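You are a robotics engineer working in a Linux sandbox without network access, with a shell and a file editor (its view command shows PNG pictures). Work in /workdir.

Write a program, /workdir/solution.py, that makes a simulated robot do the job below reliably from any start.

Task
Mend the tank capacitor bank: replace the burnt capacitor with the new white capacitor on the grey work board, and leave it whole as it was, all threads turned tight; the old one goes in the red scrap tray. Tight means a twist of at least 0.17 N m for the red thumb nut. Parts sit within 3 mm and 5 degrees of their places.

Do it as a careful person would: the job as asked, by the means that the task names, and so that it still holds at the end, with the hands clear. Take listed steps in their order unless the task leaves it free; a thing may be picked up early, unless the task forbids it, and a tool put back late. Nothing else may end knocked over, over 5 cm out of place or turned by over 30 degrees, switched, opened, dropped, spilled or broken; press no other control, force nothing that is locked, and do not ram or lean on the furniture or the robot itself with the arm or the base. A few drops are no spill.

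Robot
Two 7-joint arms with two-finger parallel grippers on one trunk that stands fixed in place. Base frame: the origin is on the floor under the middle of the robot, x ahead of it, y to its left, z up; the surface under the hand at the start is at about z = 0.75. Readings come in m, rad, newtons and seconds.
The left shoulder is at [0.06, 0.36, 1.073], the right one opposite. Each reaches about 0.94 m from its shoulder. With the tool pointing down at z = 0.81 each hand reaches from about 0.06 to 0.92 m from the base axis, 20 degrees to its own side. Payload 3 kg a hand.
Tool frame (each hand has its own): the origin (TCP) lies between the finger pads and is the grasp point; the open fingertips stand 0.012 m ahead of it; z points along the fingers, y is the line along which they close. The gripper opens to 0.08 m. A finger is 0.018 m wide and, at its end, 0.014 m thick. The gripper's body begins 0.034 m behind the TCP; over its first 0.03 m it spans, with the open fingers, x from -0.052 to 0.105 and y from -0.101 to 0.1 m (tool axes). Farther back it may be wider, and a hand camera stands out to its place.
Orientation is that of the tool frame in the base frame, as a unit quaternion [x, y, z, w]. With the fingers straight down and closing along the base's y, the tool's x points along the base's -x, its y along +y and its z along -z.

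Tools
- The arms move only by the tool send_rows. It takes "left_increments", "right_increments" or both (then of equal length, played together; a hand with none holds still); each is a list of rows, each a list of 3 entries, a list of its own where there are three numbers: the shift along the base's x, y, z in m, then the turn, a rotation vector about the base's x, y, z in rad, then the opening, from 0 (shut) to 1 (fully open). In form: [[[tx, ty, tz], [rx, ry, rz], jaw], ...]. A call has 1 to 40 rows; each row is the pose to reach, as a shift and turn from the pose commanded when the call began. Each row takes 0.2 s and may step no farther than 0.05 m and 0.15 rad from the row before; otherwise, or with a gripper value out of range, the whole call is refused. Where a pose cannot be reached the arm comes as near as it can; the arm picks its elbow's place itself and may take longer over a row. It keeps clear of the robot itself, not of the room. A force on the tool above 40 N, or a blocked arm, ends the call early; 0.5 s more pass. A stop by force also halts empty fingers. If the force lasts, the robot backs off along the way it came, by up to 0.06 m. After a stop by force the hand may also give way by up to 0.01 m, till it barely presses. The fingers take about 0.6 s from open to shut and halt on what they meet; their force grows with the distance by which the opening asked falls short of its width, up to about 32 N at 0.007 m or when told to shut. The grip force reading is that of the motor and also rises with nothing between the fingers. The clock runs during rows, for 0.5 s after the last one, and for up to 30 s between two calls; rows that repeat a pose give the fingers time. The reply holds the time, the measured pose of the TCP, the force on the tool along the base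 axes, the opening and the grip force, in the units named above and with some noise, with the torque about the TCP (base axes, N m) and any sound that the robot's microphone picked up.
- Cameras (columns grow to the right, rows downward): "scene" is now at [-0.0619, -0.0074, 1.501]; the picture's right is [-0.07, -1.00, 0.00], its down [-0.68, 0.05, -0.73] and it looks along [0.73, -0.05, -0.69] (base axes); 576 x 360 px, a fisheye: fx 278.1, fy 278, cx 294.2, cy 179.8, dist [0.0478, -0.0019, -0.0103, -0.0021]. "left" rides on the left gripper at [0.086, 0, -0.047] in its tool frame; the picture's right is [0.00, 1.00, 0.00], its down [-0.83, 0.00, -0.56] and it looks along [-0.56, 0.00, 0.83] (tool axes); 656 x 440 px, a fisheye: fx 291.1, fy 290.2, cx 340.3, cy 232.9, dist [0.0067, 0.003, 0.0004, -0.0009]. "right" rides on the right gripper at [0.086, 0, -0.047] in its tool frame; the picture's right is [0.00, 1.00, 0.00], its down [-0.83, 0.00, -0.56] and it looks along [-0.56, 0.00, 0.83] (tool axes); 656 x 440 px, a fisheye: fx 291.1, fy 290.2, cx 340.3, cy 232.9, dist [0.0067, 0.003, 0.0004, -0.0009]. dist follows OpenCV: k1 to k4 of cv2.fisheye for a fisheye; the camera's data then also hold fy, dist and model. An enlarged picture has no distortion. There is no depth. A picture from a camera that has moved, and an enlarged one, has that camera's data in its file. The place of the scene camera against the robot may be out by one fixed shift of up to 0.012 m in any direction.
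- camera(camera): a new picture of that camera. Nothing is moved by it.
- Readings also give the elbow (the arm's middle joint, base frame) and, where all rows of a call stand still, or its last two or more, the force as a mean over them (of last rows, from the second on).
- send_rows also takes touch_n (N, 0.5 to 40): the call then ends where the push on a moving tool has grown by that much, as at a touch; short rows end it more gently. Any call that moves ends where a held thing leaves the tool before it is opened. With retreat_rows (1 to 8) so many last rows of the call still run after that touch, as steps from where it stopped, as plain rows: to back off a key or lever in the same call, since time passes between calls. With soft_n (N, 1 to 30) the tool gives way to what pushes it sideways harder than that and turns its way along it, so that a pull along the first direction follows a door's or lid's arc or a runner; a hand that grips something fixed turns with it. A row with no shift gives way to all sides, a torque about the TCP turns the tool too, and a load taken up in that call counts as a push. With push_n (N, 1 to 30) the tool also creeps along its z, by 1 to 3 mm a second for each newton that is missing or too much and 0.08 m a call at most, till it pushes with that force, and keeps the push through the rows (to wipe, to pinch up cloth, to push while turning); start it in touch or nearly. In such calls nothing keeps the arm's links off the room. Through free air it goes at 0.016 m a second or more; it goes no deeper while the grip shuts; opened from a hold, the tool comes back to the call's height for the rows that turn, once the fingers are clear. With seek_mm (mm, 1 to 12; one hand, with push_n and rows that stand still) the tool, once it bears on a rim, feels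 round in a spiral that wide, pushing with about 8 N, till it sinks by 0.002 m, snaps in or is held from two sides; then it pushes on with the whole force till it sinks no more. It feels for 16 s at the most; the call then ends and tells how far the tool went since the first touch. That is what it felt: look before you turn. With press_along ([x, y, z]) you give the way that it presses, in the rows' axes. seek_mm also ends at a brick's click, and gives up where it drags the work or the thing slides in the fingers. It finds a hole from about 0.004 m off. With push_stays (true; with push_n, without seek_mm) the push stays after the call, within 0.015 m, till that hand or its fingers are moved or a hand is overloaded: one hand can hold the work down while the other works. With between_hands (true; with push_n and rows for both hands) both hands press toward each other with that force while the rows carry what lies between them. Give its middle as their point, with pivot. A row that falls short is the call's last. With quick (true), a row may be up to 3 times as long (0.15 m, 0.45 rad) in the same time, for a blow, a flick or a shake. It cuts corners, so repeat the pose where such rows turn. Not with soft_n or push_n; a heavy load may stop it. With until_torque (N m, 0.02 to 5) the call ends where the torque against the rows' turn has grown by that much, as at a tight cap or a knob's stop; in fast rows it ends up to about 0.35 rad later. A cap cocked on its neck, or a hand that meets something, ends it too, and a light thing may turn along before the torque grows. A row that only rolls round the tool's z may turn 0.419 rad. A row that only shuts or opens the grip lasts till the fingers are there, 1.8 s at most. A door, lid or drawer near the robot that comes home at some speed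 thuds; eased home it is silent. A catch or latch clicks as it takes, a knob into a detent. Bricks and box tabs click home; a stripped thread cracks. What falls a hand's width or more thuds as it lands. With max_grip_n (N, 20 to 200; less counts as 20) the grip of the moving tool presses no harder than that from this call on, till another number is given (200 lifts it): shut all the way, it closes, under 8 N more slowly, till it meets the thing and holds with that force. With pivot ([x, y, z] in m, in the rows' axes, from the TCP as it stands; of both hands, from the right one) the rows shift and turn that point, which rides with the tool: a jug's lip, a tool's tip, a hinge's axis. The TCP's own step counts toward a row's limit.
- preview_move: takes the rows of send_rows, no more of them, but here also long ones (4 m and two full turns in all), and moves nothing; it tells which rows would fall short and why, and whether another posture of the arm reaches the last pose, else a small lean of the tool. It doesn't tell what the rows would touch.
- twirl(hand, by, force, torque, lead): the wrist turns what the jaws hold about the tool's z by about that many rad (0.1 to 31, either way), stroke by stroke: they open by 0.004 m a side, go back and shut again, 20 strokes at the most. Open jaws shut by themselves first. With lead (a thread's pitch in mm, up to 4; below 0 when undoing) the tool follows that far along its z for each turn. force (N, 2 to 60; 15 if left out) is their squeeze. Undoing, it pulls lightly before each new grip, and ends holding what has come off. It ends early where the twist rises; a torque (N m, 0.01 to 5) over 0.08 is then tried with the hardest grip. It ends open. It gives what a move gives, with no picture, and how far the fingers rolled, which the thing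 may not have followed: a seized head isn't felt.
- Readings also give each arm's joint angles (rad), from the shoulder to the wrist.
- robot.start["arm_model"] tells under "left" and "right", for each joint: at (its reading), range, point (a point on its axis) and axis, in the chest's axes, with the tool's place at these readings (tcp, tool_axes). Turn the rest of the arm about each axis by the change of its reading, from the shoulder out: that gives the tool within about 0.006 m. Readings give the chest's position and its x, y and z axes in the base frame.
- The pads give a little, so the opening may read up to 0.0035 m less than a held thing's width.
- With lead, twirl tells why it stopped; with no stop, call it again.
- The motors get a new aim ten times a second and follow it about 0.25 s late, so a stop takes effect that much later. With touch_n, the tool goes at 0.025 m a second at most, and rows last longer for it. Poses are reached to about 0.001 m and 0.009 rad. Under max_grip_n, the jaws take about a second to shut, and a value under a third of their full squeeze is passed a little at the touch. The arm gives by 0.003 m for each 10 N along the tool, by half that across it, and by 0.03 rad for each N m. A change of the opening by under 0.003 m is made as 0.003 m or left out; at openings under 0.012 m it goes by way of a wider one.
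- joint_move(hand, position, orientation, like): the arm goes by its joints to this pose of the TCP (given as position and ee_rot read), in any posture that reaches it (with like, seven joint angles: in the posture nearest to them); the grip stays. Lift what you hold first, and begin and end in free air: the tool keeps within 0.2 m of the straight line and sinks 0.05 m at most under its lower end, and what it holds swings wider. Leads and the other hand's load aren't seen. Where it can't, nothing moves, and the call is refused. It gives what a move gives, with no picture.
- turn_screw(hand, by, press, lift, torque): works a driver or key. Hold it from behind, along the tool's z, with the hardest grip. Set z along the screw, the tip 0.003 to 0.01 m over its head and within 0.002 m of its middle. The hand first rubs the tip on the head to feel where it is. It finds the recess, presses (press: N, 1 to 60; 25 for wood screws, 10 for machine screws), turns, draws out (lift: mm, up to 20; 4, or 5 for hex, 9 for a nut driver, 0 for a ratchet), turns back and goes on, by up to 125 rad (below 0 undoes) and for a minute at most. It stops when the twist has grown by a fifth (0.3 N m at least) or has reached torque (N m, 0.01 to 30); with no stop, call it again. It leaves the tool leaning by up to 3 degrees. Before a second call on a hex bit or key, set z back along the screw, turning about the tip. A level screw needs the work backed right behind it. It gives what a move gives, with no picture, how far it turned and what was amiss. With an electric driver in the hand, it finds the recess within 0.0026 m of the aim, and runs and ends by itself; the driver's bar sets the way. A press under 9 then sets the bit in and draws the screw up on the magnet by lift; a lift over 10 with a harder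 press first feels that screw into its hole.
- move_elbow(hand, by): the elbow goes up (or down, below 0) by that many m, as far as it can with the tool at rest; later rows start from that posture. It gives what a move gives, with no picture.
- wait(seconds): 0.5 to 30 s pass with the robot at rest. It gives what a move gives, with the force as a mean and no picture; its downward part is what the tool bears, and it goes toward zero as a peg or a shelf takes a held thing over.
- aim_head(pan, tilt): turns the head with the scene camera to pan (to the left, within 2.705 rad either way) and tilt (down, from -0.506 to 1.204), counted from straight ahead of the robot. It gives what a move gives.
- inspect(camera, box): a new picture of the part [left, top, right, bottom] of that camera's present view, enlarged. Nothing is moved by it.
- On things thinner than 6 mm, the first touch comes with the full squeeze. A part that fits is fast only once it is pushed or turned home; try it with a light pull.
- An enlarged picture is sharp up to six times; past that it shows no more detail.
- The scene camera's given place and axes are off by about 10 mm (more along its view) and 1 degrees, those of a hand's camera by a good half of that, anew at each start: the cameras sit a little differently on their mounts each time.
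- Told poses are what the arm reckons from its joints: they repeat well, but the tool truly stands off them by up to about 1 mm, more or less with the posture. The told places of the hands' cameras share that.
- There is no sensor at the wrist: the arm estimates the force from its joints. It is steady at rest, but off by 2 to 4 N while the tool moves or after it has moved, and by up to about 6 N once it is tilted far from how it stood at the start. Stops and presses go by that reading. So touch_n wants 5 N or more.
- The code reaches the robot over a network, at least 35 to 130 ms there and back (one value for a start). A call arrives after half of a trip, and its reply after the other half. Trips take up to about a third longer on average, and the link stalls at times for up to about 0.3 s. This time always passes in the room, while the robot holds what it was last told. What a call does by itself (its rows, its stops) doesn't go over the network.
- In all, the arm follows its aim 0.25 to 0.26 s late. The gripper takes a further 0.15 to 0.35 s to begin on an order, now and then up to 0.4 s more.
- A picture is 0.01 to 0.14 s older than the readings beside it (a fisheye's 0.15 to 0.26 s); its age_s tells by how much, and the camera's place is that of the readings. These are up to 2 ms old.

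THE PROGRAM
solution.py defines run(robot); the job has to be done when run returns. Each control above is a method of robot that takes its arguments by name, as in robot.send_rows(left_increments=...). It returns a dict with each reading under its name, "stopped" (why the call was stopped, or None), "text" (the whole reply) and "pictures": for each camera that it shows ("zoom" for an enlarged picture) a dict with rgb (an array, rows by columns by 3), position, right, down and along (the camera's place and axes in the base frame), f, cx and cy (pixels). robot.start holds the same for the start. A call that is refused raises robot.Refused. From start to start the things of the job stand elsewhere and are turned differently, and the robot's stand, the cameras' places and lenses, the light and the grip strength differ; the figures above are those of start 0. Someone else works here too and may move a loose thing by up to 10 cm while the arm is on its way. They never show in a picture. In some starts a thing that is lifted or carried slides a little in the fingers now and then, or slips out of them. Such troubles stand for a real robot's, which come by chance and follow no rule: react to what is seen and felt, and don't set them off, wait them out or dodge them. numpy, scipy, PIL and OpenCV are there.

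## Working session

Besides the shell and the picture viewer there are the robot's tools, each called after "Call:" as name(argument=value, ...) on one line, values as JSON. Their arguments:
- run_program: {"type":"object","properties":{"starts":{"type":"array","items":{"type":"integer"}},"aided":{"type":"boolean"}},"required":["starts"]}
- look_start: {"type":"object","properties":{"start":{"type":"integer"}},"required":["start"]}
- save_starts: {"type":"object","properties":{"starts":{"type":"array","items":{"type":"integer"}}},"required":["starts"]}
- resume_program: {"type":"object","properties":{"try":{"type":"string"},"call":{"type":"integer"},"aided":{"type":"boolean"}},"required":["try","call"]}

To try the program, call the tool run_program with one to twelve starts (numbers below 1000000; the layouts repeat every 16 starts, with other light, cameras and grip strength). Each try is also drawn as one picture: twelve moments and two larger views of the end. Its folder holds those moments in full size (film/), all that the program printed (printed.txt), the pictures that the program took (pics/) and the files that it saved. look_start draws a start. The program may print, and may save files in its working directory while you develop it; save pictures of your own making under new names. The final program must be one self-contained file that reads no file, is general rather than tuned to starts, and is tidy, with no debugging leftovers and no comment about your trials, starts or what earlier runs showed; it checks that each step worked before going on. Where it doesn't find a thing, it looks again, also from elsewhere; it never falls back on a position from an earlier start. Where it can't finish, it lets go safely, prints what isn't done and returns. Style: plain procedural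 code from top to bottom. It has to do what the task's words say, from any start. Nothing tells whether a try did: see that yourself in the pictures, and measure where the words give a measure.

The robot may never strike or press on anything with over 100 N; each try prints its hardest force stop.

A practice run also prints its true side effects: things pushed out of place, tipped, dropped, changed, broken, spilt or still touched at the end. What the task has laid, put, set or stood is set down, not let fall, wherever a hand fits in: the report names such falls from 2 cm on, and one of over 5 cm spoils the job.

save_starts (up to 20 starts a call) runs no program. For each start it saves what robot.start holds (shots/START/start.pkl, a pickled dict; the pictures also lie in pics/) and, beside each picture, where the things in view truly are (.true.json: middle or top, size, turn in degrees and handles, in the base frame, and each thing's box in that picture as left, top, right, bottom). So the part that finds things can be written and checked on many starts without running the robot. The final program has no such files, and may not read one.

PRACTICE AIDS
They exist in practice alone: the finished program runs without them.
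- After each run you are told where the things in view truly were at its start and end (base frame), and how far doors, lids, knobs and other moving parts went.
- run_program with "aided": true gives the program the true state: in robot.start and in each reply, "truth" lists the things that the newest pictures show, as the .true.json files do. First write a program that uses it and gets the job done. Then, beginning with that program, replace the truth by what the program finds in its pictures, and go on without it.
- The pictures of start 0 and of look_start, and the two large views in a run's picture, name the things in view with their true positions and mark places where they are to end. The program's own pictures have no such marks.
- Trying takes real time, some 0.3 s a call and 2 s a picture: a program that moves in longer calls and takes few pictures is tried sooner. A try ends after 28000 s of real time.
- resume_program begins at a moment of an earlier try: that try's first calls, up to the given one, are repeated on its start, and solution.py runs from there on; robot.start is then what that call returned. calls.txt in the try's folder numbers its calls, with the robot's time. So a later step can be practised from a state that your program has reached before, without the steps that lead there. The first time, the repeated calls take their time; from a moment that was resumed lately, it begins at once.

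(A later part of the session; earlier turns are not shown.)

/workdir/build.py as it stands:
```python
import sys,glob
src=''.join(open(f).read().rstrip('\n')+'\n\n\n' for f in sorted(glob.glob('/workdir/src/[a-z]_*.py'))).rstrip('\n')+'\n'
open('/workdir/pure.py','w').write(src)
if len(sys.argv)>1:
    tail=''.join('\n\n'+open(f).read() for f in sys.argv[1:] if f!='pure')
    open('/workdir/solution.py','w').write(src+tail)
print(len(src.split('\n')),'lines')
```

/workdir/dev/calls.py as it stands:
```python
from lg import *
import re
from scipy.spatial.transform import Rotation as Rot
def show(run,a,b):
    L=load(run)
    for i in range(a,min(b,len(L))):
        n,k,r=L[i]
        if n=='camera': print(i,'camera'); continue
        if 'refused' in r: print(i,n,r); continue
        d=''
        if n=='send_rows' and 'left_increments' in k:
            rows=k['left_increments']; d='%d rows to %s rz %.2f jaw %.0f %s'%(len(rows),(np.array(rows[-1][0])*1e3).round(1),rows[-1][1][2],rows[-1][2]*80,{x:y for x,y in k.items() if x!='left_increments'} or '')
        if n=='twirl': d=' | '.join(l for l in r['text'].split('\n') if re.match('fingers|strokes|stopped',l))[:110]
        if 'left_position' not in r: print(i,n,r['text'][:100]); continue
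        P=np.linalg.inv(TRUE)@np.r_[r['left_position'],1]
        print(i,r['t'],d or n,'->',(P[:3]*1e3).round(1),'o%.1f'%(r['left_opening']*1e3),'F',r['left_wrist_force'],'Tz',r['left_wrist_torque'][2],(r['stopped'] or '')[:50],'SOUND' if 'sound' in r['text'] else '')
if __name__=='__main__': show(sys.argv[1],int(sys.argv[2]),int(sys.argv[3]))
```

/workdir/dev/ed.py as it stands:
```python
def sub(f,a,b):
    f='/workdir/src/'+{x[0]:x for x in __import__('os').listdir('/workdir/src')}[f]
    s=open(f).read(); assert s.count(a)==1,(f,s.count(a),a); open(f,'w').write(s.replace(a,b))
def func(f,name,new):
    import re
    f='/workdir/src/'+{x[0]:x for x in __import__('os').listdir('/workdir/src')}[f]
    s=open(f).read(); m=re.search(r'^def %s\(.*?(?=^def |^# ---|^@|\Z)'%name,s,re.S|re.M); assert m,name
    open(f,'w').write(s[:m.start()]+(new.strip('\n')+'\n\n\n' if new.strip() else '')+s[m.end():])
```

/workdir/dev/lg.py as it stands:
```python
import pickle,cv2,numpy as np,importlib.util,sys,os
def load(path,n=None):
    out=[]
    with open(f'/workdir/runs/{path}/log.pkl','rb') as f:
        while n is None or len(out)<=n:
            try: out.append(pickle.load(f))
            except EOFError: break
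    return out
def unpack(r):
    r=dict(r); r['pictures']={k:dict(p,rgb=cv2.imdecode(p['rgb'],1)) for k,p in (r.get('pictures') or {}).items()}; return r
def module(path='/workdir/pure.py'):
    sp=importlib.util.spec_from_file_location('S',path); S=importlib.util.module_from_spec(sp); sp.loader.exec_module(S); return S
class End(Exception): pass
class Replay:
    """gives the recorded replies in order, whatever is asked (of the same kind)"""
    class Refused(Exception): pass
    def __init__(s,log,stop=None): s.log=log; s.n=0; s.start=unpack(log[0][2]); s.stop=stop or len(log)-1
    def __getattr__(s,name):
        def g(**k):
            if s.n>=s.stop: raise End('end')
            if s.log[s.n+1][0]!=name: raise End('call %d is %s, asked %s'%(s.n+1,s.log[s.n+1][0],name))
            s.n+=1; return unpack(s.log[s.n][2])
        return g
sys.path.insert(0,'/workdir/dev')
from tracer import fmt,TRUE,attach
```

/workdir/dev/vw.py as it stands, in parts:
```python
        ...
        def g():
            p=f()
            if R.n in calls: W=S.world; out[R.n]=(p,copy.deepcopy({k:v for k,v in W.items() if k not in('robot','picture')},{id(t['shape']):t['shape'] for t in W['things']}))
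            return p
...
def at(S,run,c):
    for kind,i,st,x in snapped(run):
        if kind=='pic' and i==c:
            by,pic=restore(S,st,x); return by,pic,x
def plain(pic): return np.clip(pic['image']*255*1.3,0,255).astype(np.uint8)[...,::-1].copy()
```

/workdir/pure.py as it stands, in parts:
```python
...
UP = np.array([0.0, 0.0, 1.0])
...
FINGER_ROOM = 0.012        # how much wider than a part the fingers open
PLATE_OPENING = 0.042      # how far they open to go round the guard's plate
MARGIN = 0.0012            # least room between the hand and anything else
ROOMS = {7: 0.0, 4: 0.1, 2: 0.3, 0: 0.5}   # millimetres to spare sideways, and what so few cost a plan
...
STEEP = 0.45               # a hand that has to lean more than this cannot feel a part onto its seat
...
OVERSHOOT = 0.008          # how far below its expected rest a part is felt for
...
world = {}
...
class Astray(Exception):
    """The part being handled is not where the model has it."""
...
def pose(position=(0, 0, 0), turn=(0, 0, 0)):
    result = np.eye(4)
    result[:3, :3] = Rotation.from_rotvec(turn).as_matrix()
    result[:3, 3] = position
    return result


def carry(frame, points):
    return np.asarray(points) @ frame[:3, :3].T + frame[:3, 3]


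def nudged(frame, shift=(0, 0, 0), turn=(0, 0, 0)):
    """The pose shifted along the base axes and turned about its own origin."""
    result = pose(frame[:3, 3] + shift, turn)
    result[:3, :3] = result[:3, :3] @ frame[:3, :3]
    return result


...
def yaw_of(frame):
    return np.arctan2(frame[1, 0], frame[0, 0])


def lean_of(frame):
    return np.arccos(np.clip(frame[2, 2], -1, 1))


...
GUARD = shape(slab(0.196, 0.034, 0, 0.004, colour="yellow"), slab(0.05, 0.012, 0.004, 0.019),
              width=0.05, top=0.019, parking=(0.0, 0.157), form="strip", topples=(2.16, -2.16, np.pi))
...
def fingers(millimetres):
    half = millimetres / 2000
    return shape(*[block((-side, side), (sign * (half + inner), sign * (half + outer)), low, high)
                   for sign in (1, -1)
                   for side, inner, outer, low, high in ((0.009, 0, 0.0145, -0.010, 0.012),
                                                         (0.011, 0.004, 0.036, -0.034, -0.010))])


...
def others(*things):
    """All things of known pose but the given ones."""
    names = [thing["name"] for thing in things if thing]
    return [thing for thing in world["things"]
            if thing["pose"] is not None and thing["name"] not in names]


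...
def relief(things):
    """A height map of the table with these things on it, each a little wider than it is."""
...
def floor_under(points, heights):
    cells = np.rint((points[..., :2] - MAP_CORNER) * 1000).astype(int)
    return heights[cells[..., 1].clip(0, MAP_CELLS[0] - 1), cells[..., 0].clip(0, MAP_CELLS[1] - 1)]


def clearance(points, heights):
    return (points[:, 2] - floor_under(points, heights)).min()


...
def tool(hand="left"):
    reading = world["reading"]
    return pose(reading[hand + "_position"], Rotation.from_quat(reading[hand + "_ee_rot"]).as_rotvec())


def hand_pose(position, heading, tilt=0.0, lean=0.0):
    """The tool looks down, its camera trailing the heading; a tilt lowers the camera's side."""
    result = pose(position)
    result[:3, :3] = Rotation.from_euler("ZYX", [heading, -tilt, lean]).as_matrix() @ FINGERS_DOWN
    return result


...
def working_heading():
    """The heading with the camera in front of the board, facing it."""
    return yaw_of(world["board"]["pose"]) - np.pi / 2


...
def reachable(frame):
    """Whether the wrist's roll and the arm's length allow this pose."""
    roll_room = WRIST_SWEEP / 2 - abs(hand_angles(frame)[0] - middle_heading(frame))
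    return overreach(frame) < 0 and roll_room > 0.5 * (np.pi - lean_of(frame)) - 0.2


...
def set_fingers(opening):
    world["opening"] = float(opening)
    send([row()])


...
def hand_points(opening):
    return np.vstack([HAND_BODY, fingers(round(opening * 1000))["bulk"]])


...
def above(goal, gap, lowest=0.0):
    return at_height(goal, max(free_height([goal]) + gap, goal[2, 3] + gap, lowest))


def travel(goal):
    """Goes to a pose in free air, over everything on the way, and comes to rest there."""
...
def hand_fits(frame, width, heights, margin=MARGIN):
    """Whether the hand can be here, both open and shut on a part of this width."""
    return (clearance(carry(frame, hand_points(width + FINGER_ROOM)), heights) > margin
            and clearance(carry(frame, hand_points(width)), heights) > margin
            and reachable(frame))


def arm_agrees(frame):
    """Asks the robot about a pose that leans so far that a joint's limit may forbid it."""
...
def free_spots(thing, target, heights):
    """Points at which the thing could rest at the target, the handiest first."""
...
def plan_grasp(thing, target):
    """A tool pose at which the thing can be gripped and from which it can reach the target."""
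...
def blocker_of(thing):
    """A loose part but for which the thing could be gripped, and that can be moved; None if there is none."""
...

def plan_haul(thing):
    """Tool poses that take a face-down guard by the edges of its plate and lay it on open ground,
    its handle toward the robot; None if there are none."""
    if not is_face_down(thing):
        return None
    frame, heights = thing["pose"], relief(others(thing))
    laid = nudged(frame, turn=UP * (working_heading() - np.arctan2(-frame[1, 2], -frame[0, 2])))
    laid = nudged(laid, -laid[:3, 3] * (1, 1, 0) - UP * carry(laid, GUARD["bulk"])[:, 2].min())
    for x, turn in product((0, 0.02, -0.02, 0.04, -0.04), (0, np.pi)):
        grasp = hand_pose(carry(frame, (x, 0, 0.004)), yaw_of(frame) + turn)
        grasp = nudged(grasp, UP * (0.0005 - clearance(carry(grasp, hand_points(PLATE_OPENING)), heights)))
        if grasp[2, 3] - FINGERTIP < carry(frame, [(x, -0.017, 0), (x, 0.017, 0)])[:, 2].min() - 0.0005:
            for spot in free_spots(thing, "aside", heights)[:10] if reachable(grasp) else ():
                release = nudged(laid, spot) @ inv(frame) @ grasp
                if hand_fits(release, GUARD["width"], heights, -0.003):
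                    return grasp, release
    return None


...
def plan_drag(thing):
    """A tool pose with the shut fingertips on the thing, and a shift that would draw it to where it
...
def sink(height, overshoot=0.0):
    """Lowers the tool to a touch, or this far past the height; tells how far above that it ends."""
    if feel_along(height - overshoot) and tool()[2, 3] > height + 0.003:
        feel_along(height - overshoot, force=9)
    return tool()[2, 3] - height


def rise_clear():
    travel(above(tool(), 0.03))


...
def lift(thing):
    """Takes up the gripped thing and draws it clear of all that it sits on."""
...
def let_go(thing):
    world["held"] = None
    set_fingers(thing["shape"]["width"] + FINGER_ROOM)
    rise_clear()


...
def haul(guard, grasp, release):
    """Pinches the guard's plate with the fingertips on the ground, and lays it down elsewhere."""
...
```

```bash
cd /workdir; grep -n -v "track_load\|track_bank" runs/046_start13/trace.txt | cut -c1-170 | sed -n '/transfer sleeve 1 parked/,/transfer bus bar (0/p' | head -60; cd dev; python3 calls.py 046_start13 217 232; cat snap.py; cat snapall.sh
```

```text
39: 209.5 83 > transfer sleeve 1 parked
41: 212.5 85    aim plan_grasp sleeve 1 parked 0.05 = <-84.7 1.5 82.3 y90.1 l0.0> 
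42: 221.2 89    lift sleeve 1 = None grip [ 0.  -0.  19.3]
44: 224.0 91    aim plan_release sleeve 1 parked 0.016 = <-33.9 80.9 18.5 y75.1 l0.1> 
45: 227.4 93    sink 0.7745 0.008 = 0.0008989 F[-0.4, 0.8, 0.5]
46: 229.6 96 > transfer sleeve 2 parked
48: 232.6 98    aim plan_grasp sleeve 2 parked 0.05 = <83.4 1.2 82.3 y90.1 l0.0> 
49: 241.4 102    lift sleeve 2 = None grip [-0.3 -0.  19.1]
51: 244.3 104    aim plan_release sleeve 2 parked 0.016 = <30.2 81.3 18.9 y90.1 l0.1> 
52: 247.6 106    sink 0.7749 0.008 = -4.62e-05 F[-0.3, 1.4, 0.3]
53: 249.7 109 > transfer bus bar parked
55: 252.1 111    aim plan_grasp bus bar parked 0.05 = <-0.8 1.2 80.9 y90.2 l0.0> 
56: 260.8 115    lift bus bar = None grip [ 0.8  0.  21.1]
58: 263.8 117    aim plan_release bus bar parked 0.016 = <30.1 120.3 14.7 y90.1 l0.2> 
59: 267.4 119    sink 0.7707 0.008 = 0.0003675 F[-0.2, 2.0, -1.0]
60: 269.7 122 > transfer burnt capacitor tray
62: 273.3 124    aim plan_grasp burnt capacitor tray 0.05 = <-18.9 0.7 56.1 y30.1 l0.0> 
63: 280.0 128    lift burnt capacitor = None grip [ 0.5 -0.  41.2]
64: 285.6 133 > find burnt capacitor
66: 290.5 135    track sleeve 1 = False <-32.9 81.0 0.1 y-15.0 l0.0> 0
67: 290.5 135    search burnt capacitor (pic) = (<-93.5 102.4 13.2 y-45.1 l90.0>,0.8861) 
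68: 295.0 137    search sleeve 1 (pic) = (<-36.1 129.7 -2.9 y-18.7 l0.0>,0.6096) 
69: 298.8 139    search sleeve 1 (pic) = (<-35.1 128.8 -2.9 y-26.5 l0.0>,0.8861) 
70: 298.8 139    search burnt capacitor (pic,pic) 0.06 = (<-126.0 69.9 13.2 y136.0 l90.0>,0.8267) 
71: 298.8 139    search burnt capacitor (pic,pic) 0.06 = (<-126.2 69.8 12.3 y136.1 l88.8>,0.8482) 
72: 298.8 139    examine burnt capacitor <-93.5 102.4 13.2 y-45.1 l90.0> = True <-126.0 69.9 13.2 y136.0 l90.0> loose
73: 313.5 143    search sleeve 1 (pic) = (<-32.7 128.1 -2.9 y-27.5 l0.0>,0.7086) 
74: 313.5 143    search sleeve 1 (pic,pic) 0.06 = (<-33.6 137.8 6.2 y-12.0 l90.0>,0.821) 
75: 313.5 143    search sleeve 1 (pic,pic) 0.06 = (<-34.6 137.0 3.6 y-5.0 l79.0>,0.8543) 
76: 313.5 143    examine sleeve 1 <-35.1 128.8 -2.9 y-26.5 l0.0> = True <-33.6 137.8 6.2 y-12.0 l90.0> loose
77: 318.8 147    track burnt capacitor = True <-126.0 69.9 13.2 y136.0 l90.0> 0.5077
78: 318.8 149    aim plan_grasp burnt capacitor tray 0.05 = <-100.2 96.5 20.7 y46.0 l25.8> 
79: 328.0 153    lift burnt capacitor = None grip [-29.4   0.   23.2]
81: 334.2 158    aim plan_release burnt capacitor tray 0.016 = <-263.3 35.3 43.3 y0.1 l64.2> 
82: 338.0 160    sink 0.7993 0.008 = -0.001631 F[1.5, -2.1, -0.3]
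83: 340.4 163 > find burnt capacitor
84: 346.3 166    search burnt capacitor (pic) = (<-254.7 36.2 4.1 y86.0 l0.0>,1) 
85: 354.1 170    search burnt capacitor (pic,pic) 0.06 = (<-254.6 35.9 4.1 y93.6 l0.0>,0.8954) 
86: 354.1 170    search burnt capacitor (pic,pic) 0.06 = (<-254.4 35.9 50.0 y28.7 l0.5>,0.8978) 
87: 354.1 170    examine burnt capacitor <-254.7 36.2 4.1 y86.0 l0.0> = True <-254.6 35.9 4.1 y93.6 l0.0> loose
88: 354.1 170 > transfer new capacitor (-0.018,0.014)
89: 367.9 172    aim plan_grasp new capacitor (-0.018,0.014) 0.05 = <-143.0 68.5 42.1 y90.1 l0.0> 
90: 374.1 176    lift new capacitor = None grip [ 0.4 -0.  41.9]
93: 378.1 178    aim plan_release new capacitor (-0.018,0.014) 0.016 = <-19.2 0.5 55.9 y30.1 l0.1> 
94: 384.5 183    sink 0.8119 0.008 = 0.0001537 F[0.1, 1.6, -0.1]
96: 386.6 186    height_on_stud new capacitor = 0.01354 
97: 386.6 186 > transfer bus bar (0,0.06)
217 camera
218 preview_move every row is in reach
219 preview_move every row is in reach
220 437.4 14 rows to [-173.8    6.5  -32.7] rz 0.57 jaw 30  -> [-35.4 128.5  73.3] o30.4 F [-0.5, -0.5, 0.7] Tz -0.2  
221 camera
222 preview_move every row is in reach
223 preview_move every row is in reach
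224 439.0 3 rows to [ -0.3   0.4 -29.6] rz 0.00 jaw 30  -> [-35.3 129.   43.9] o30.4 F [0.1, -0.5, 0.8] Tz -0.03  
225 441.7 11 rows to [  0.    0.  -30.2] rz 0.00 jaw 30 {'touch_n': 7} -> [-34.9 129.3  14. ] o30.4 F [-0.5, 1.0, 0.0] Tz 0.04  
226 442.9 1 rows to [0. 0. 0.] rz 0.00 jaw 0  -> [-34.9 129.3  13.9] o0.0 F [-0.4, 1.0, 0.0] Tz 0.03  
227 444.1 1 rows to [0. 0. 0.] rz 0.00 jaw 30  -> [-34.9 129.3  13.9] o30.0 F [-0.4, 1.0, 0.0] Tz 0.03  
228 445.2 3 rows to [ 0.  0. 30.] rz 0.00 jaw 30  -> [-35.4 128.5  43.9] o30.0 F [-0.5, 1.6, 0.1] Tz -0.12  
229 447.3 wait -> [-35.5 128.6  43.7] o30.0 F [-0.5, 1.6, 0.0] Tz -0.12  
230 449.1 6 rows to [ -5.2   7.9 120.2] rz 0.21 jaw 30  -> [-33.  138.5 164.4] o30.0 F [-0.4, 1.6, -0.6] Tz -0.02  
231 camera
from vw import *
# saves, for each picture of a run, the state just after it was taken; and each sink
run,path=sys.argv[1],sys.argv[2]; out=[]
def state(S):
    W=S.world; names={id(getattr(S,k)):k for k in ('NUT','SLEEVE','CAPACITOR','BURNT','BAR','GUARD','BASE','TRAY','BOARD')}
    return dict(things=[dict(copy.deepcopy({k:v for k,v in t.items() if k!='shape'}),shape=names[id(t['shape'])]) for t in W['things']],held=W['held'] and W['held']['name'],mount=W['mount'].copy(),gain=W['gain'].copy(),table=W['table'],reading={k:v for k,v in W['reading'].items() if k!='pictures'},opening=W['opening'])
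def hook(S,R):
    f=S.take_picture
    def g():
        p=f(); out.append(('pic',R.n,state(S),R.log[R.n][2])); return p
    S.take_picture=g; h=S.sink
    def sink(*a):
        st=state(S); r=h(*a); out.append(('sink',R.n,state(S),(a,r,st))); return r
    S.sink=sink
    S.print=lambda *a:None
L=load(run); S,R=replay(run,len(L)-1,path,hook); print(run,R.n,len(L)-1)
os.makedirs('/tmp/snap',exist_ok=True); pickle.dump(out,open(f'/tmp/snap/{run}.pkl','wb'))
#!/bin/bash
# snapall.sh 017
export OMP_NUM_THREADS=1 OPENBLAS_NUM_THREADS=1
ls /workdir/runs | grep "^$1_" | xargs -P2 -I{} python3 /workdir/dev/snap.py {} /workdir/dev/v$1.py
```

```bash
cd /workdir/dev; python3 calls.py 046_start13 240 266 | cut -c1-220; export OMP_NUM_THREADS=1; timeout 250 python3 snap.py 046_start0 /workdir/pure.py; timeout 250 python3 snap.py 046_start13 /workdir/pure.py
```

```text
240 preview_move every row is in reach
241 preview_move every row is in reach
242 470.5 11 rows to [106.9 -57.4 -10.7] rz 1.05 jaw 0  -> [-64.7   8.6 113.9] o0.0 F [0.7, -0.3, 0.9] Tz -0.11  
243 473.1 10 rows to [  0.    0.  -28.8] rz -0.00 jaw 0 {'touch_n': 7} -> [-64.2   7.9  91.8] o0.0 F [0.5, 0.9, 2.0] Tz 0.01 stopped in row 10 (left hand): the force on the to 
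244 475.1 7 rows to [-21.2  21.2  -1.5] rz -0.00 jaw 0 {'touch_n': 20} -> [-64.4  38.1  90.4] o0.0 F [1.2, -0.4, -0.5] Tz -0.04  
245 476.3 3 rows to [ 0.  0. 30.] rz 0.00 jaw 0  -> [-64.8  38.3 120.1] o0.0 F [0.2, 1.4, 1.5] Tz -0.01  
246 477.4 1 rows to [0. 0. 0.] rz 0.00 jaw 30  -> [-64.8  38.3 120. ] o30.0 F [0.2, 1.5, 1.5] Tz -0.01  
247 478.6 3 rows to [ 0.  0. 30.] rz 0.00 jaw 30  -> [-65.   38.4 150. ] o30.0 F [0.1, 0.1, -0.2] Tz -0.05  
248 480.6 wait -> [-64.8  38.3 150. ] o30.0 F [0.2, 0.1, -0.2] Tz -0.05  
249 482.6 7 rows to [ 15.7 -13.5  14.1] rz 0.52 jaw 30  -> [-63.3  17.5 163.9] o30.0 F [-0.4, 0.6, 0.0] Tz -0.05  
250 camera
251 484.4 4 rows to [ -7.4  24.4 -39.8] rz 0.00 jaw 30  -> [-51.5  40.5 124.3] o30.0 F [-0.3, 0.7, 0.0] Tz -0.05  
252 camera
253 488.1 15 rows to [ 0.6 -0.2 -0.2] rz -1.57 jaw 30  -> [-50.9  39.7 124.6] o30.0 F [0.4, 0.7, 0.9] Tz 0.01  
254 camera
255 preview_move every row is in reach
256 preview_move every row is in reach
257 preview_move every row is in reach
258 496.7 20 rows to [ 11.5  -6.6 -58.8] rz -1.56 jaw 0  -> [-47.7  26.5  65. ] o0.0 F [1.4, 1.1, 0.4] Tz -0.09  
259 499.2 10 rows to [  0.    0.  -27.2] rz 0.00 jaw 0 {'touch_n': 7} -> [-47.4  24.6  46. ] o8.6 F [1.0, 0.1, -0.4] Tz -0.09 stopped in row 10 (left hand): the force on the to 
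260 500.8 5 rows to [-12.7  12.7  -1.5] rz -0.00 jaw 0 {'touch_n': 20} -> [-47.4  42.4  45.4] o0.0 F [1.4, 0.3, 0.3] Tz -0.03  
261 502.0 3 rows to [ 0.  0. 30.] rz 0.00 jaw 0  -> [-47.3  42.2  75.6] o0.0 F [0.3, 0.0, -0.4] Tz 0.01  
262 503.1 1 rows to [0. 0. 0.] rz 0.00 jaw 30  -> [-47.4  42.1  75.6] o30.0 F [0.4, 0.0, -0.4] Tz 0.0  
263 504.3 3 rows to [ 0.  0. 30.] rz 0.00 jaw 30  -> [-47.7  41.8 105.7] o30.0 F [0.4, 0.2, -1.1] Tz 0.07  
264 506.4 wait -> [-47.7  41.9 105.5] o30.0 F [0.4, 0.2, -1.1] Tz 0.07  
265 511.4 22 rows to [-1.1 -3.1 47.6] rz 2.55 jaw 30  -> [-51.1  40.6 152.6] o30.0 F [-1.1, 2.6, -0.1] Tz -0.06  
046_start0 256 256
046_start13 360 360
```

```bash
cd /workdir/dev; python3 - <<'E'
from lg import *
from calls import show
L=load('046_start13')
for i,(n,k,r) in enumerate(L):
    if r.get('stopped') and 'grew' not in r['stopped'] and 'touch' not in r['stopped']: print(i,n,r['stopped'][:200]); show('046_start13',i-3,i+3)
E
cat > t113.py <<'E'
from vw import *
S=module(); ims=[]
for run,cs in (('046_start0',(170,172)),('046_start13',(235,271))):
    row=[]
    for c in cs:
        by,pic,x=at(S,run,c); row.append(plain(pic)[20:420,60:620])
    ims.append(np.hstack(row))
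cv2.imwrite('/workdir/m.png',np.vstack(ims))
E
python3 t113.py
```

```text
13 send_rows stopped in row 13 (left hand): the force on the tool changed by as much as was asked; the commanded pose now lies on the row's line, as far along as the tool got
10 20.3 15 rows to [ 0.7 -0.5 -0.4] rz -1.57 jaw 40  -> [-85.4   0.4 144. ] o40.0 F [-0.2, 1.5, -0.3] Tz -0.18  
11 camera
12 22.0 3 rows to [ 0.3  0.4 -4.2] rz 0.00 jaw 12  -> [-84.6   0.7 139.9] o12.0 F [-0.8, 1.3, -0.3] Tz 0.01  
13 25.2 21 rows to [  0.    0.  -60.1] rz -0.00 jaw 12 {'touch_n': 7} -> [-85.3   0.4 109.9] o12.0 F [0.2, 1.3, 0.6] Tz 0.15 stopped in row 13 (left hand): the force on the to 
14 26.4 3 rows to [ 0.  0. 30.] rz 0.00 jaw 12  -> [-84.9   0.8 140. ] o12.0 F [-0.1, 0.5, 0.2] Tz -0.1  
15 32.9 22 rows to [ 0.2 -0.2  8.4] rz -2.76 jaw 36  -> [-8.470e+01  1.000e-01  1.482e+02] o36.0 F [-0.3, 1.2, 0.2] Tz -0.17  
39 send_rows stopped in row 9 (left hand): the force on the tool changed by as much as was asked; the commanded pose now lies on the row's line, as far along as the tool got
36 101.8 3 rows to [  0.   0. -34.] rz 0.00 jaw 0  -> [-97.7 120.6  24.5] o24.0 F [1.2, 0.7, 1.6] Tz -0.05  
37 camera
38 103.2 3 rows to [-0.4  0.1  1. ] rz 0.00 jaw 0  -> [-97.7 120.6  25.6] o24.0 F [1.1, 0.6, 1.4] Tz -0.1  
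39 105.6 9 rows to [  0.    0.  -24.1] rz 0.00 jaw 0 {'touch_n': 7} -> [-97.8 120.3   9.2] o24.0 F [0.8, 0.1, -0.3] Tz 0.04 stopped in row 9 (left hand): the force on the too 
40 106.8 1 rows to [0. 0. 0.] rz 0.00 jaw 36  -> [-98.5 120.7   9.4] o36.0 F [0.5, 0.3, -0.7] Tz -0.02  
41 108.0 3 rows to [ 0.  0. 30.] rz 0.00 jaw 36  -> [-98.3 120.8  39.5] o36.0 F [0.0, 1.0, -1.2] Tz -0.11  
67 send_rows stopped in row 9 (left hand): the force on the tool changed by as much as was asked; the commanded pose now lies on the row's line, as far along as the tool got
64 184.1 4 rows to [  0.   0. -64.] rz 0.00 jaw 0  -> [93.8 80.7 31.2] o23.8 F [0.5, -0.1, -0.8] Tz -0.01  
65 camera
66 185.3 2 rows to [-0.   0.5 -0.3] rz -0.01 jaw 0  -> [93.8 80.8 31.3] o23.8 F [0.5, -0.2, -0.6] Tz -0.06  
67 187.6 9 rows to [  0.    0.  -24.4] rz -0.00 jaw 0 {'touch_n': 7} -> [94.  80.5 14.9] o23.8 F [0.7, 0.2, 0.2] Tz 0.03 stopped in row 9 (left hand): the force on the too 
68 188.8 1 rows to [0. 0. 0.] rz 0.00 jaw 36  -> [94.  80.5 14.9] o36.8 F [0.7, 0.1, 0.1] Tz 0.04  
69 189.9 3 rows to [ 0.  0. 30.] rz 0.00 jaw 36  -> [94.2 81.2 44.9] o36.8 F [-0.2, 0.0, 0.6] Tz 0.01  
80 send_rows stopped in row 8 (left hand): the force on the tool changed by as much as was asked; the commanded pose now lies on the row's line, as far along as the tool got
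77 203.9 13 rows to [-111.7  109.5  -93.9] rz -0.00 jaw 0  -> [ -1.8 157.4  27.8] o49.2 F [0.4, 2.2, 0.5] Tz 0.09  
78 camera
79 205.1 2 rows to [-0.3  0.2 -0.5] rz -0.00 jaw 0  -> [ -1.8 157.6  26.8] o49.2 F [0.5, 1.9, 0.6] Tz -0.1  
80 207.2 8 rows to [  0.    0.  -23.5] rz -0.00 jaw 0 {'touch_n': 7} -> [ -2.  157.3  11.7] o49.2 F [0.4, 2.2, -0.1] Tz -0.12 stopped in row 8 (left hand): the force on the too 
81 208.3 1 rows to [0. 0. 0.] rz 0.00 jaw 62  -> [ -1.2 157.9  11.6] o62.2 F [0.7, 1.7, 0.8] Tz 0.01  
82 209.5 3 rows to [ 0.  0. 30.] rz 0.00 jaw 62  -> [ -2.1 157.8  41.8] o62.2 F [-0.4, 0.2, 0.3] Tz -0.03  
93 send_rows stopped in row 8 (left hand): the force on the tool changed by as much as was asked; the commanded pose now lies on the row's line, as far along as the tool got
90 224.0 11 rows to [-20.7  91.7 -87.9] rz -0.26 jaw 0  -> [-34.6  80.8  35.1] o17.2 F [-0.7, 1.8, 0.9] Tz 0.06  
91 camera
92 225.2 2 rows to [ 0.5  0.5 -0.6] rz 0.00 jaw 0  -> [-33.   81.1  35.2] o17.2 F [-0.5, 1.4, 1.3] Tz -0.12  
93 227.4 9 rows to [  0.    0.  -24.7] rz 0.00 jaw 0 {'touch_n': 7} -> [-32.9  80.8  19.4] o17.2 F [-0.4, 0.8, 0.5] Tz -0.03 stopped in row 8 (left hand): the force on the too 
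94 228.4 1 rows to [0. 0. 0.] rz 0.00 jaw 30  -> [-33.   80.8  19.4] o30.0 F [-0.4, 0.8, 0.3] Tz -0.04  
95 229.6 3 rows to [ 0.  0. 30.] rz 0.00 jaw 30  -> [-33.9  81.5  49. ] o30.0 F [0.5, 0.8, 0.0] Tz 0.05  
106 send_rows stopped in row 8 (left hand): the force on the tool changed by as much as was asked; the commanded pose now lies on the row's line, as far along as the tool got
103 244.3 11 rows to [-94.5  18.4 -87.7] rz 0.00 jaw 0  -> [29.8 81.7 34.8] o17.2 F [0.4, 1.8, -1.2] Tz 0.02  
104 camera
105 245.4 2 rows to [0.5 0.  0.1] rz 0.00 jaw 0  -> [30.5 80.8 34.8] o17.2 F [0.2, 1.7, -0.7] Tz -0.06  
106 247.6 8 rows to [  0.    0.  -23.9] rz -0.00 jaw 0 {'touch_n': 7} -> [30.  80.6 18.9] o17.2 F [-0.3, 1.4, 0.3] Tz 0.02 stopped in row 8 (left hand): the force on the too 
107 248.6 1 rows to [0. 0. 0.] rz 0.00 jaw 30  -> [30.  80.6 18.9] o30.0 F [-0.3, 1.4, 0.3] Tz 0.03  
108 249.7 3 rows to [ 0.  0. 30.] rz 0.00 jaw 30  -> [29.7 81.2 48.5] o30.0 F [0.1, 1.3, -0.6] Tz -0.07  
119 send_rows stopped in row 9 (left hand): the force on the tool changed by as much as was asked; the commanded pose now lies on the row's line, as far along as the tool got
116 263.8 12 rows to [-62.8 106.6 -94.2] rz -0.01 jaw 0  -> [ 30.7 120.5  31.4] o19.6 F [-0.9, 1.8, -0.4] Tz -0.02  
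117 camera
118 265.0 2 rows to [-0.3 -0.5 -0.7] rz 0.00 jaw 0  -> [ 29.9 119.7  31.1] o19.6 F [-1.1, 1.8, -0.3] Tz 0.01  
119 267.4 9 rows to [  0.    0.  -24.4] rz 0.00 jaw 0 {'touch_n': 7} -> [ 29.9 119.1  15.1] o19.6 F [-0.2, 2.0, -1.0] Tz 0.09 stopped in row 9 (left hand): the force on the too 
120 268.5 1 rows to [0. 0. 0.] rz 0.00 jaw 32  -> [ 30.5 120.1  15.3] o32.4 F [-0.4, 1.7, -0.4] Tz -0.07  
121 269.7 3 rows to [ 0.  0. 30.] rz 0.00 jaw 32  -> [ 29.8 119.9  45.1] o32.4 F [-0.4, 0.5, -0.7] Tz -0.01  
160 send_rows stopped in row 8 (left hand): the force on the tool changed by as much as was asked; the commanded pose now lies on the row's line, as far along as the tool got
157 camera
158 preview_move every row is in reach
159 335.7 3 rows to [1.6 2.8 0.2] rz -0.00 jaw 0  -> [-262.9   34.9   59.1] o24.6 F [0.6, -1.0, -1.7] Tz 0.16  
160 338.0 8 rows to [  0.    0.  -23.8] rz 0.00 jaw 0 {'touch_n': 7} -> [-262.7   34.4   41.7] o24.6 F [1.5, -2.1, -0.3] Tz 0.21 stopped in row 8 (left hand): the force on the too 
161 339.2 1 rows to [0. 0. 0.] rz 0.00 jaw 38  -> [-262.7   34.4   41.6] o37.6 F [1.2, -2.0, -1.1] Tz 0.21  
162 340.4 3 rows to [ 0.  0. 30.] rz 0.00 jaw 38  -> [-263.3   34.4   71.8] o37.6 F [1.1, -2.3, -2.4] Tz 0.22  
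183 send_rows stopped in row 7 (left hand): the force on the tool changed by as much as was asked; the commanded pose now lies on the row's line, as far along as the tool got
180 380.6 2 rows to [ 0.6 -0.1 -0.1] rz 0.00 jaw 0  -> [-19.3  -0.4  65.5] o24.8 F [-0.3, 1.7, -0.1] Tz 0.03  
181 381.5 2 rows to [-0.5  0.7  0.4] rz -0.00 jaw 0  -> [-19.3   1.1  65.7] o24.8 F [-0.1, 1.8, -0.3] Tz -0.12  
182 382.5 2 rows to [ 0.5 -0.3  0.2] rz -0.00 jaw 0  -> [-19.4   0.8  66. ] o24.8 F [-0.1, 1.8, -0.3] Tz -0.11  
183 384.5 7 rows to [  0.    0.  -18.1] rz 0.00 jaw 0 {'touch_n': 7} -> [-18.4  -0.1  56.1] o24.8 F [0.1, 1.6, -0.1] Tz 0.13 stopped in row 7 (left hand): the force on the too 
184 385.5 1 rows to [0. 0. 0.] rz 0.00 jaw 38  -> [-19.5   0.1  56.4] o37.8 F [-0.2, 1.8, -0.5] Tz 0.04  
185 386.6 3 rows to [ 0.  0. 30.] rz 0.00 jaw 38  -> [-19.    0.4  86.1] o37.8 F [0.2, 0.0, -0.4] Tz -0.12  
201 send_rows stopped in row 17 (left hand): the force on the tool changed by as much as was asked; the commanded pose now lies on the row's line, as far along as the tool got
198 405.3 2 rows to [-0.5  0.5  0. ] rz 0.00 jaw 0  -> [ -1.   -0.3 124. ] o19.6 F [-0.4, 1.7, -0.5] Tz 0.07  
199 406.3 2 rows to [-0.5  0.5  0.1] rz 0.00 jaw 0  -> [ -1.1   1.1 124.2] o19.6 F [-0.5, 1.1, -1.2] Tz -0.22  
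200 407.3 2 rows to [ 0.6 -0.4 -0.1] rz -0.01 jaw 0  -> [ -1.1   0.6 124. ] o19.6 F [-0.6, 1.1, -0.8] Tz -0.01  
201 411.3 17 rows to [  0.    0.  -50.9] rz 0.00 jaw 0 {'touch_n': 7} -> [-0.7 -0.3 80.8] o19.6 F [0.9, 0.1, 1.3] Tz 0.04 stopped in row 17 (left hand): the force on the to 
202 412.5 1 rows to [0. 0. 0.] rz 0.00 jaw 32  -> [-0.7 -0.3 80.9] o32.4 F [0.7, 0.2, 1.2] Tz 0.04  
203 413.7 3 rows to [ 0.  0. 30.] rz 0.00 jaw 32  -> [ -1.2   0.6 110.4] o32.4 F [-0.5, 0.1, -0.1] Tz 0.12  
214 send_rows stopped in row 16 (left hand): the force on the tool changed by as much as was asked; the commanded pose now lies on the row's line, as far along as the tool got
211 425.8 14 rows to [ 93.3 -18.  110.4] rz -0.79 jaw 0  -> [ 83.4   1.3 129.5] o17.2 F [0.8, 1.4, 0.8] Tz 0.0  
212 camera
213 427.1 3 rows to [  0.1  -0.6 -13. ] rz -0.01 jaw 0  -> [ 82.7   0.8 116.1] o17.2 F [0.8, 1.0, 1.0] Tz 0.01  
214 431.1 16 rows to [  0.    0.  -47.6] rz 0.00 jaw 0 {'touch_n': 7} -> [83.9  0.4 77.3] o17.2 F [0.1, 1.9, 3.0] Tz -0.08 stopped in row 16 (left hand): the force on the to 
215 432.1 1 rows to [0. 0. 0.] rz 0.00 jaw 30  -> [83.2  1.1 75.9] o30.4 F [0.1, 1.2, 1.2] Tz -0.05  
216 433.3 3 rows to [ 0.  0. 30.] rz 0.00 jaw 30  -> [ 82.9   1.5 106.8] o30.4 F [-0.3, 0.0, -0.5] Tz 0.0  
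243 send_rows stopped in row 10 (left hand): the force on the tool changed by as much as was asked; the commanded pose now lies on the row's line, as far along as the tool got
240 preview_move every row is in reach
241 preview_move every row is in reach
242 470.5 11 rows to [106.9 -57.4 -10.7] rz 1.05 jaw 0  -> [-64.7   8.6 113.9] o0.0 F [0.7, -0.3, 0.9] Tz -0.11  
243 473.1 10 rows to [  0.    0.  -28.8] rz -0.00 jaw 0 {'touch_n': 7} -> [-64.2   7.9  91.8] o0.0 F [0.5, 0.9, 2.0] Tz 0.01 stopped in row 10 (left hand): the force on the to 
244 475.1 7 rows to [-21.2  21.2  -1.5] rz -0.00 jaw 0 {'touch_n': 20} -> [-64.4  38.1  90.4] o0.0 F [1.2, -0.4, -0.5] Tz -0.04  
245 476.3 3 rows to [ 0.  0. 30.] rz 0.00 jaw 0  -> [-64.8  38.3 120.1] o0.0 F [0.2, 1.4, 1.5] Tz -0.01  
259 send_rows stopped in row 10 (left hand): the force on the tool passed its limit at 40 N (the readings are from after the stop); the commanded pose is now the measured one
256 preview_move every row is in reach
257 preview_move every row is in reach
258 496.7 20 rows to [ 11.5  -6.6 -58.8] rz -1.56 jaw 0  -> [-47.7  26.5  65. ] o0.0 F [1.4, 1.1, 0.4] Tz -0.09  
259 499.2 10 rows to [  0.    0.  -27.2] rz 0.00 jaw 0 {'touch_n': 7} -> [-47.4  24.6  46. ] o8.6 F [1.0, 0.1, -0.4] Tz -0.09 stopped in row 10 (left hand): the force on the to 
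260 500.8 5 rows to [-12.7  12.7  -1.5] rz -0.00 jaw 0 {'touch_n': 20} -> [-47.4  42.4  45.4] o0.0 F [1.4, 0.3, 0.3] Tz -0.03  
261 502.0 3 rows to [ 0.  0. 30.] rz 0.00 jaw 0  -> [-47.3  42.2  75.6] o0.0 F [0.3, 0.0, -0.4] Tz 0.01  
```

View /workdir/m.png

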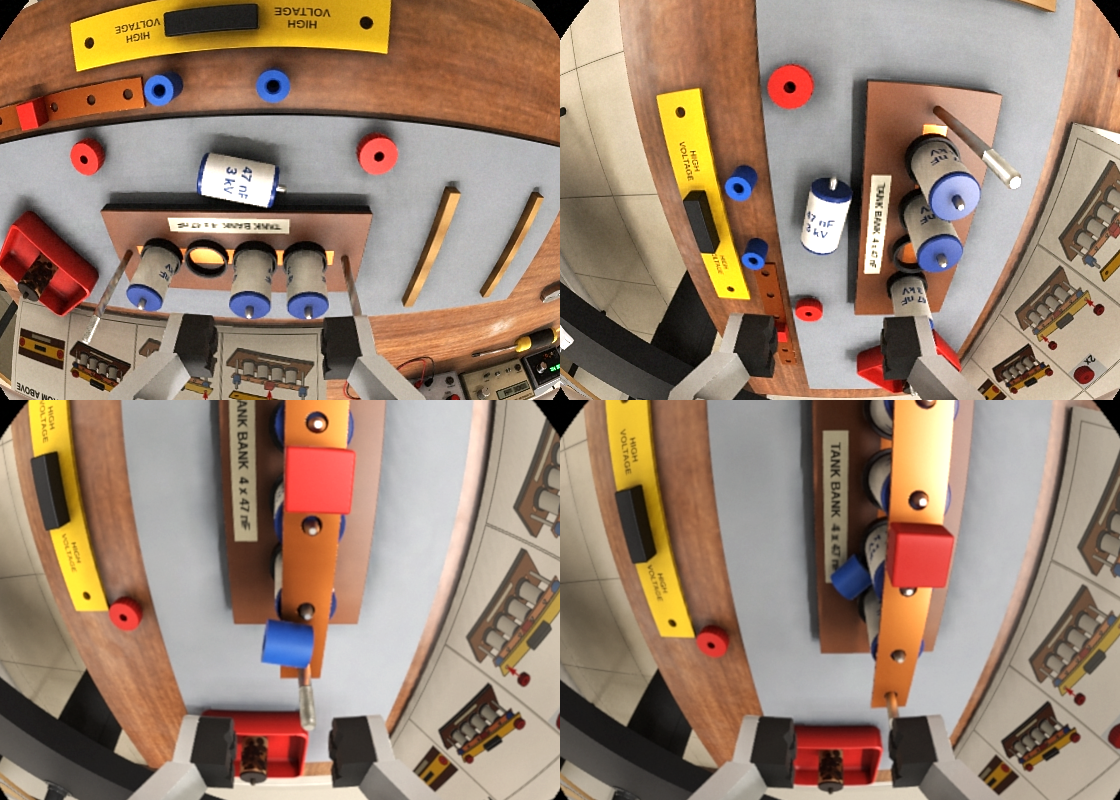

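```bash
cd /workdir; cat > /tmp/e.py <<'E'
exec(open('/workdir/dev/ed.py').read())
func('d','plan_haul','''def haul_grasps(thing, heights):
    """Tool poses that take a toppled part crosswise to its usual grip, the fingertips on the ground;
    each comes with the part's width between the fingers."""
    kind, frame = thing["shape"], thing["pose"]
    level = pose(frame[:3, 3], UP * yaw_of(frame))
    across = carry(inv(level) @ frame, kind["bulk"])[:, 1]
    edge = 0.0165 if kind is GUARD else 0.3 * kind["width"]   # the fingertips must get below this
    stations = (0, 0.02, -0.02, 0.04, -0.04) if kind["form"] == "strip" else (0,)
    for tilt, x, turn in product((0, 0.15, -0.15, 0.3, -0.3, 0.45, -0.45), stations, (0, np.pi)):
        grasp = hand_pose(carry(level, (x, (across.min() + across.max()) / 2, 0)), yaw_of(frame) + turn, tilt)
        points = carry(grasp, hand_points(np.ptp(across) + FINGER_ROOM))
        rise = 0.0005 - clearance(points, heights)
        grasp = nudged(grasp, UP * rise)
        if points[:, 2].min() + rise < carry(frame, [(x, -edge, 0), (x, edge, 0)])[:, 2].min() - 0.0008:
            if reachable(grasp):
                yield grasp, np.ptp(across)


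def plan_haul(thing):
    """Tool poses that take a toppled part as it lies and lay it on open ground, its top toward the
    robot, and its width between the fingers; None if there are none."""
    frame, heights = thing["pose"], relief(others(thing))
    if lean_of(frame) < STEEP:
        return None
    laid = nudged(frame, turn=UP * (working_heading() - np.arctan2(-frame[1, 2], -frame[0, 2])))
    bulk = carry(laid, thing["shape"]["bulk"])
    laid = nudged(laid, -np.r_[bulk[:, :2].mean(0), bulk[:, 2].min()])
    for (grasp, width), spot in product(haul_grasps(thing, heights), free_spots(thing, "aside", heights)[:20]):
        release = nudged(laid, spot) @ inv(frame) @ grasp
        if hand_fits(release, width, heights, -0.003) and arm_agrees(grasp) and arm_agrees(release):
            return grasp, release, width
    return None
''')
sub('a','''PLATE_OPENING = 0.042      # how far they open to go round the guard's plate
''','')
func('f','haul','''def haul(thing, grasp, release, width):
    """Pinches a toppled part with the fingertips on the ground, and lays it down elsewhere."""
    world["opening"] = width + FINGER_ROOM
    travel(above(grasp, 0.03))
    if abs(sink(grasp[2, 3], OVERSHOOT)) > 0.004:
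        raise Astray("the fingers met something on their way to it")
    set_fingers(0)
    if world["reading"]["left_opening"] < width / 2:
        raise Astray("the fingers did not close on it")
    thing["grip"] = inv(tool()) @ thing["pose"]
    lift(thing)
    travel(above(release, 0.01))
    sink(release[2, 3], OVERSHOOT)
    let_go(thing)
''')
sub('f','''    set_fingers(thing["shape"]["width"] + FINGER_ROOM)
    rise_clear()''','''    set_fingers(max(thing["shape"]["width"], thing.pop("span", 0)) + FINGER_ROOM)
    rise_clear()''')
E
python3 /tmp/e.py; python3 build.py; cd dev; cat > t114.py <<'E'
from vw import *
import time
S=module(sys.argv[5] if len(sys.argv)>5 else '/workdir/pure.py'); rng=np.random.default_rng(1); S.arm_agrees=lambda f:True
by,pic,x=at(S,sys.argv[1],int(sys.argv[2])); g=by[sys.argv[3]]; g['place']='loose'; g['toppled']=True; K=g['shape']
B=S.world['board']['pose']; H=S.relief(S.others(g)); bulk=K['bulk']; cnt={}
n=0
while n<int(sys.argv[4]):
    x,y,yaw=rng.uniform(-0.13,0.13),rng.uniform(0.02,0.14),rng.uniform(-np.pi,np.pi)
    f=B@S.pose((x,y,0))@S.pose(turn=(0,0,yaw))@S.pose(turn=(np.pi/2,0,0))@S.pose((0,0,-K['top']/2))
    P=S.carry(f,bulk); fl=S.floor_under(P,H)
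    if np.ptp(fl)>0.001 or fl[0]>B[2,3]+0.015: continue
    n+=1; f=S.nudged(f,-S.UP*S.clearance(P,H)); g['pose']=f
    t=time.time(); r='grasp' if S.plan_grasp(g,'parked') is not None else 'blocker' if S.blocker_of(g) else 'haul' if S.plan_haul(g) is not None else 'NONE' if S.plan_drag(g) is None else 'drag'
    cnt[r]=cnt.get(r,0)+1
    if r in('NONE','drag'): print('%.3f %.3f axis %.0f'%(x,y,(np.degrees(yaw)-90)%180),r,'%.0fs'%(time.time()-t),flush=True)
print(cnt)
E
export OMP_NUM_THREADS=1 OPENBLAS_NUM_THREADS=1; cat /tmp/src_045/[a-z]_*.py > /tmp/p45.py; timeout 280 python3 t114.py 046_start0 172 "new capacitor" 60 /tmp/p45.py | tail -1; timeout 280 python3 t114.py 046_start0 172 "new capacitor" 60
```

```text
1654 lines
{'grasp': 23, 'NONE': 14, 'drag': 21, 'blocker': 2}
-0.128 0.051 axis 62 drag 1s
-0.035 0.074 axis 42 drag 2s
-0.124 0.028 axis 77 drag 1s
0.034 0.066 axis 153 drag 2s
-0.050 0.062 axis 159 drag 2s
0.033 0.062 axis 22 drag 2s
-0.038 0.070 axis 43 drag 2s
0.119 0.048 axis 114 NONE 1s
-0.044 0.083 axis 13 drag 1s
-0.125 0.052 axis 48 drag 1s
-0.047 0.075 axis 37 drag 1s
0.014 0.067 axis 147 drag 2s
-0.053 0.064 axis 171 drag 1s
0.015 0.065 axis 154 drag 2s
-0.049 0.086 axis 2 drag 1s
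0.115 0.048 axis 130 NONE 1s
0.037 0.060 axis 166 drag 1s
-0.127 0.033 axis 137 drag 1s
-0.029 0.065 axis 41 drag 2s
-0.038 0.076 axis 5 drag 2s
{'grasp': 23, 'haul': 15, 'drag': 18, 'NONE': 2, 'blocker': 2}
```

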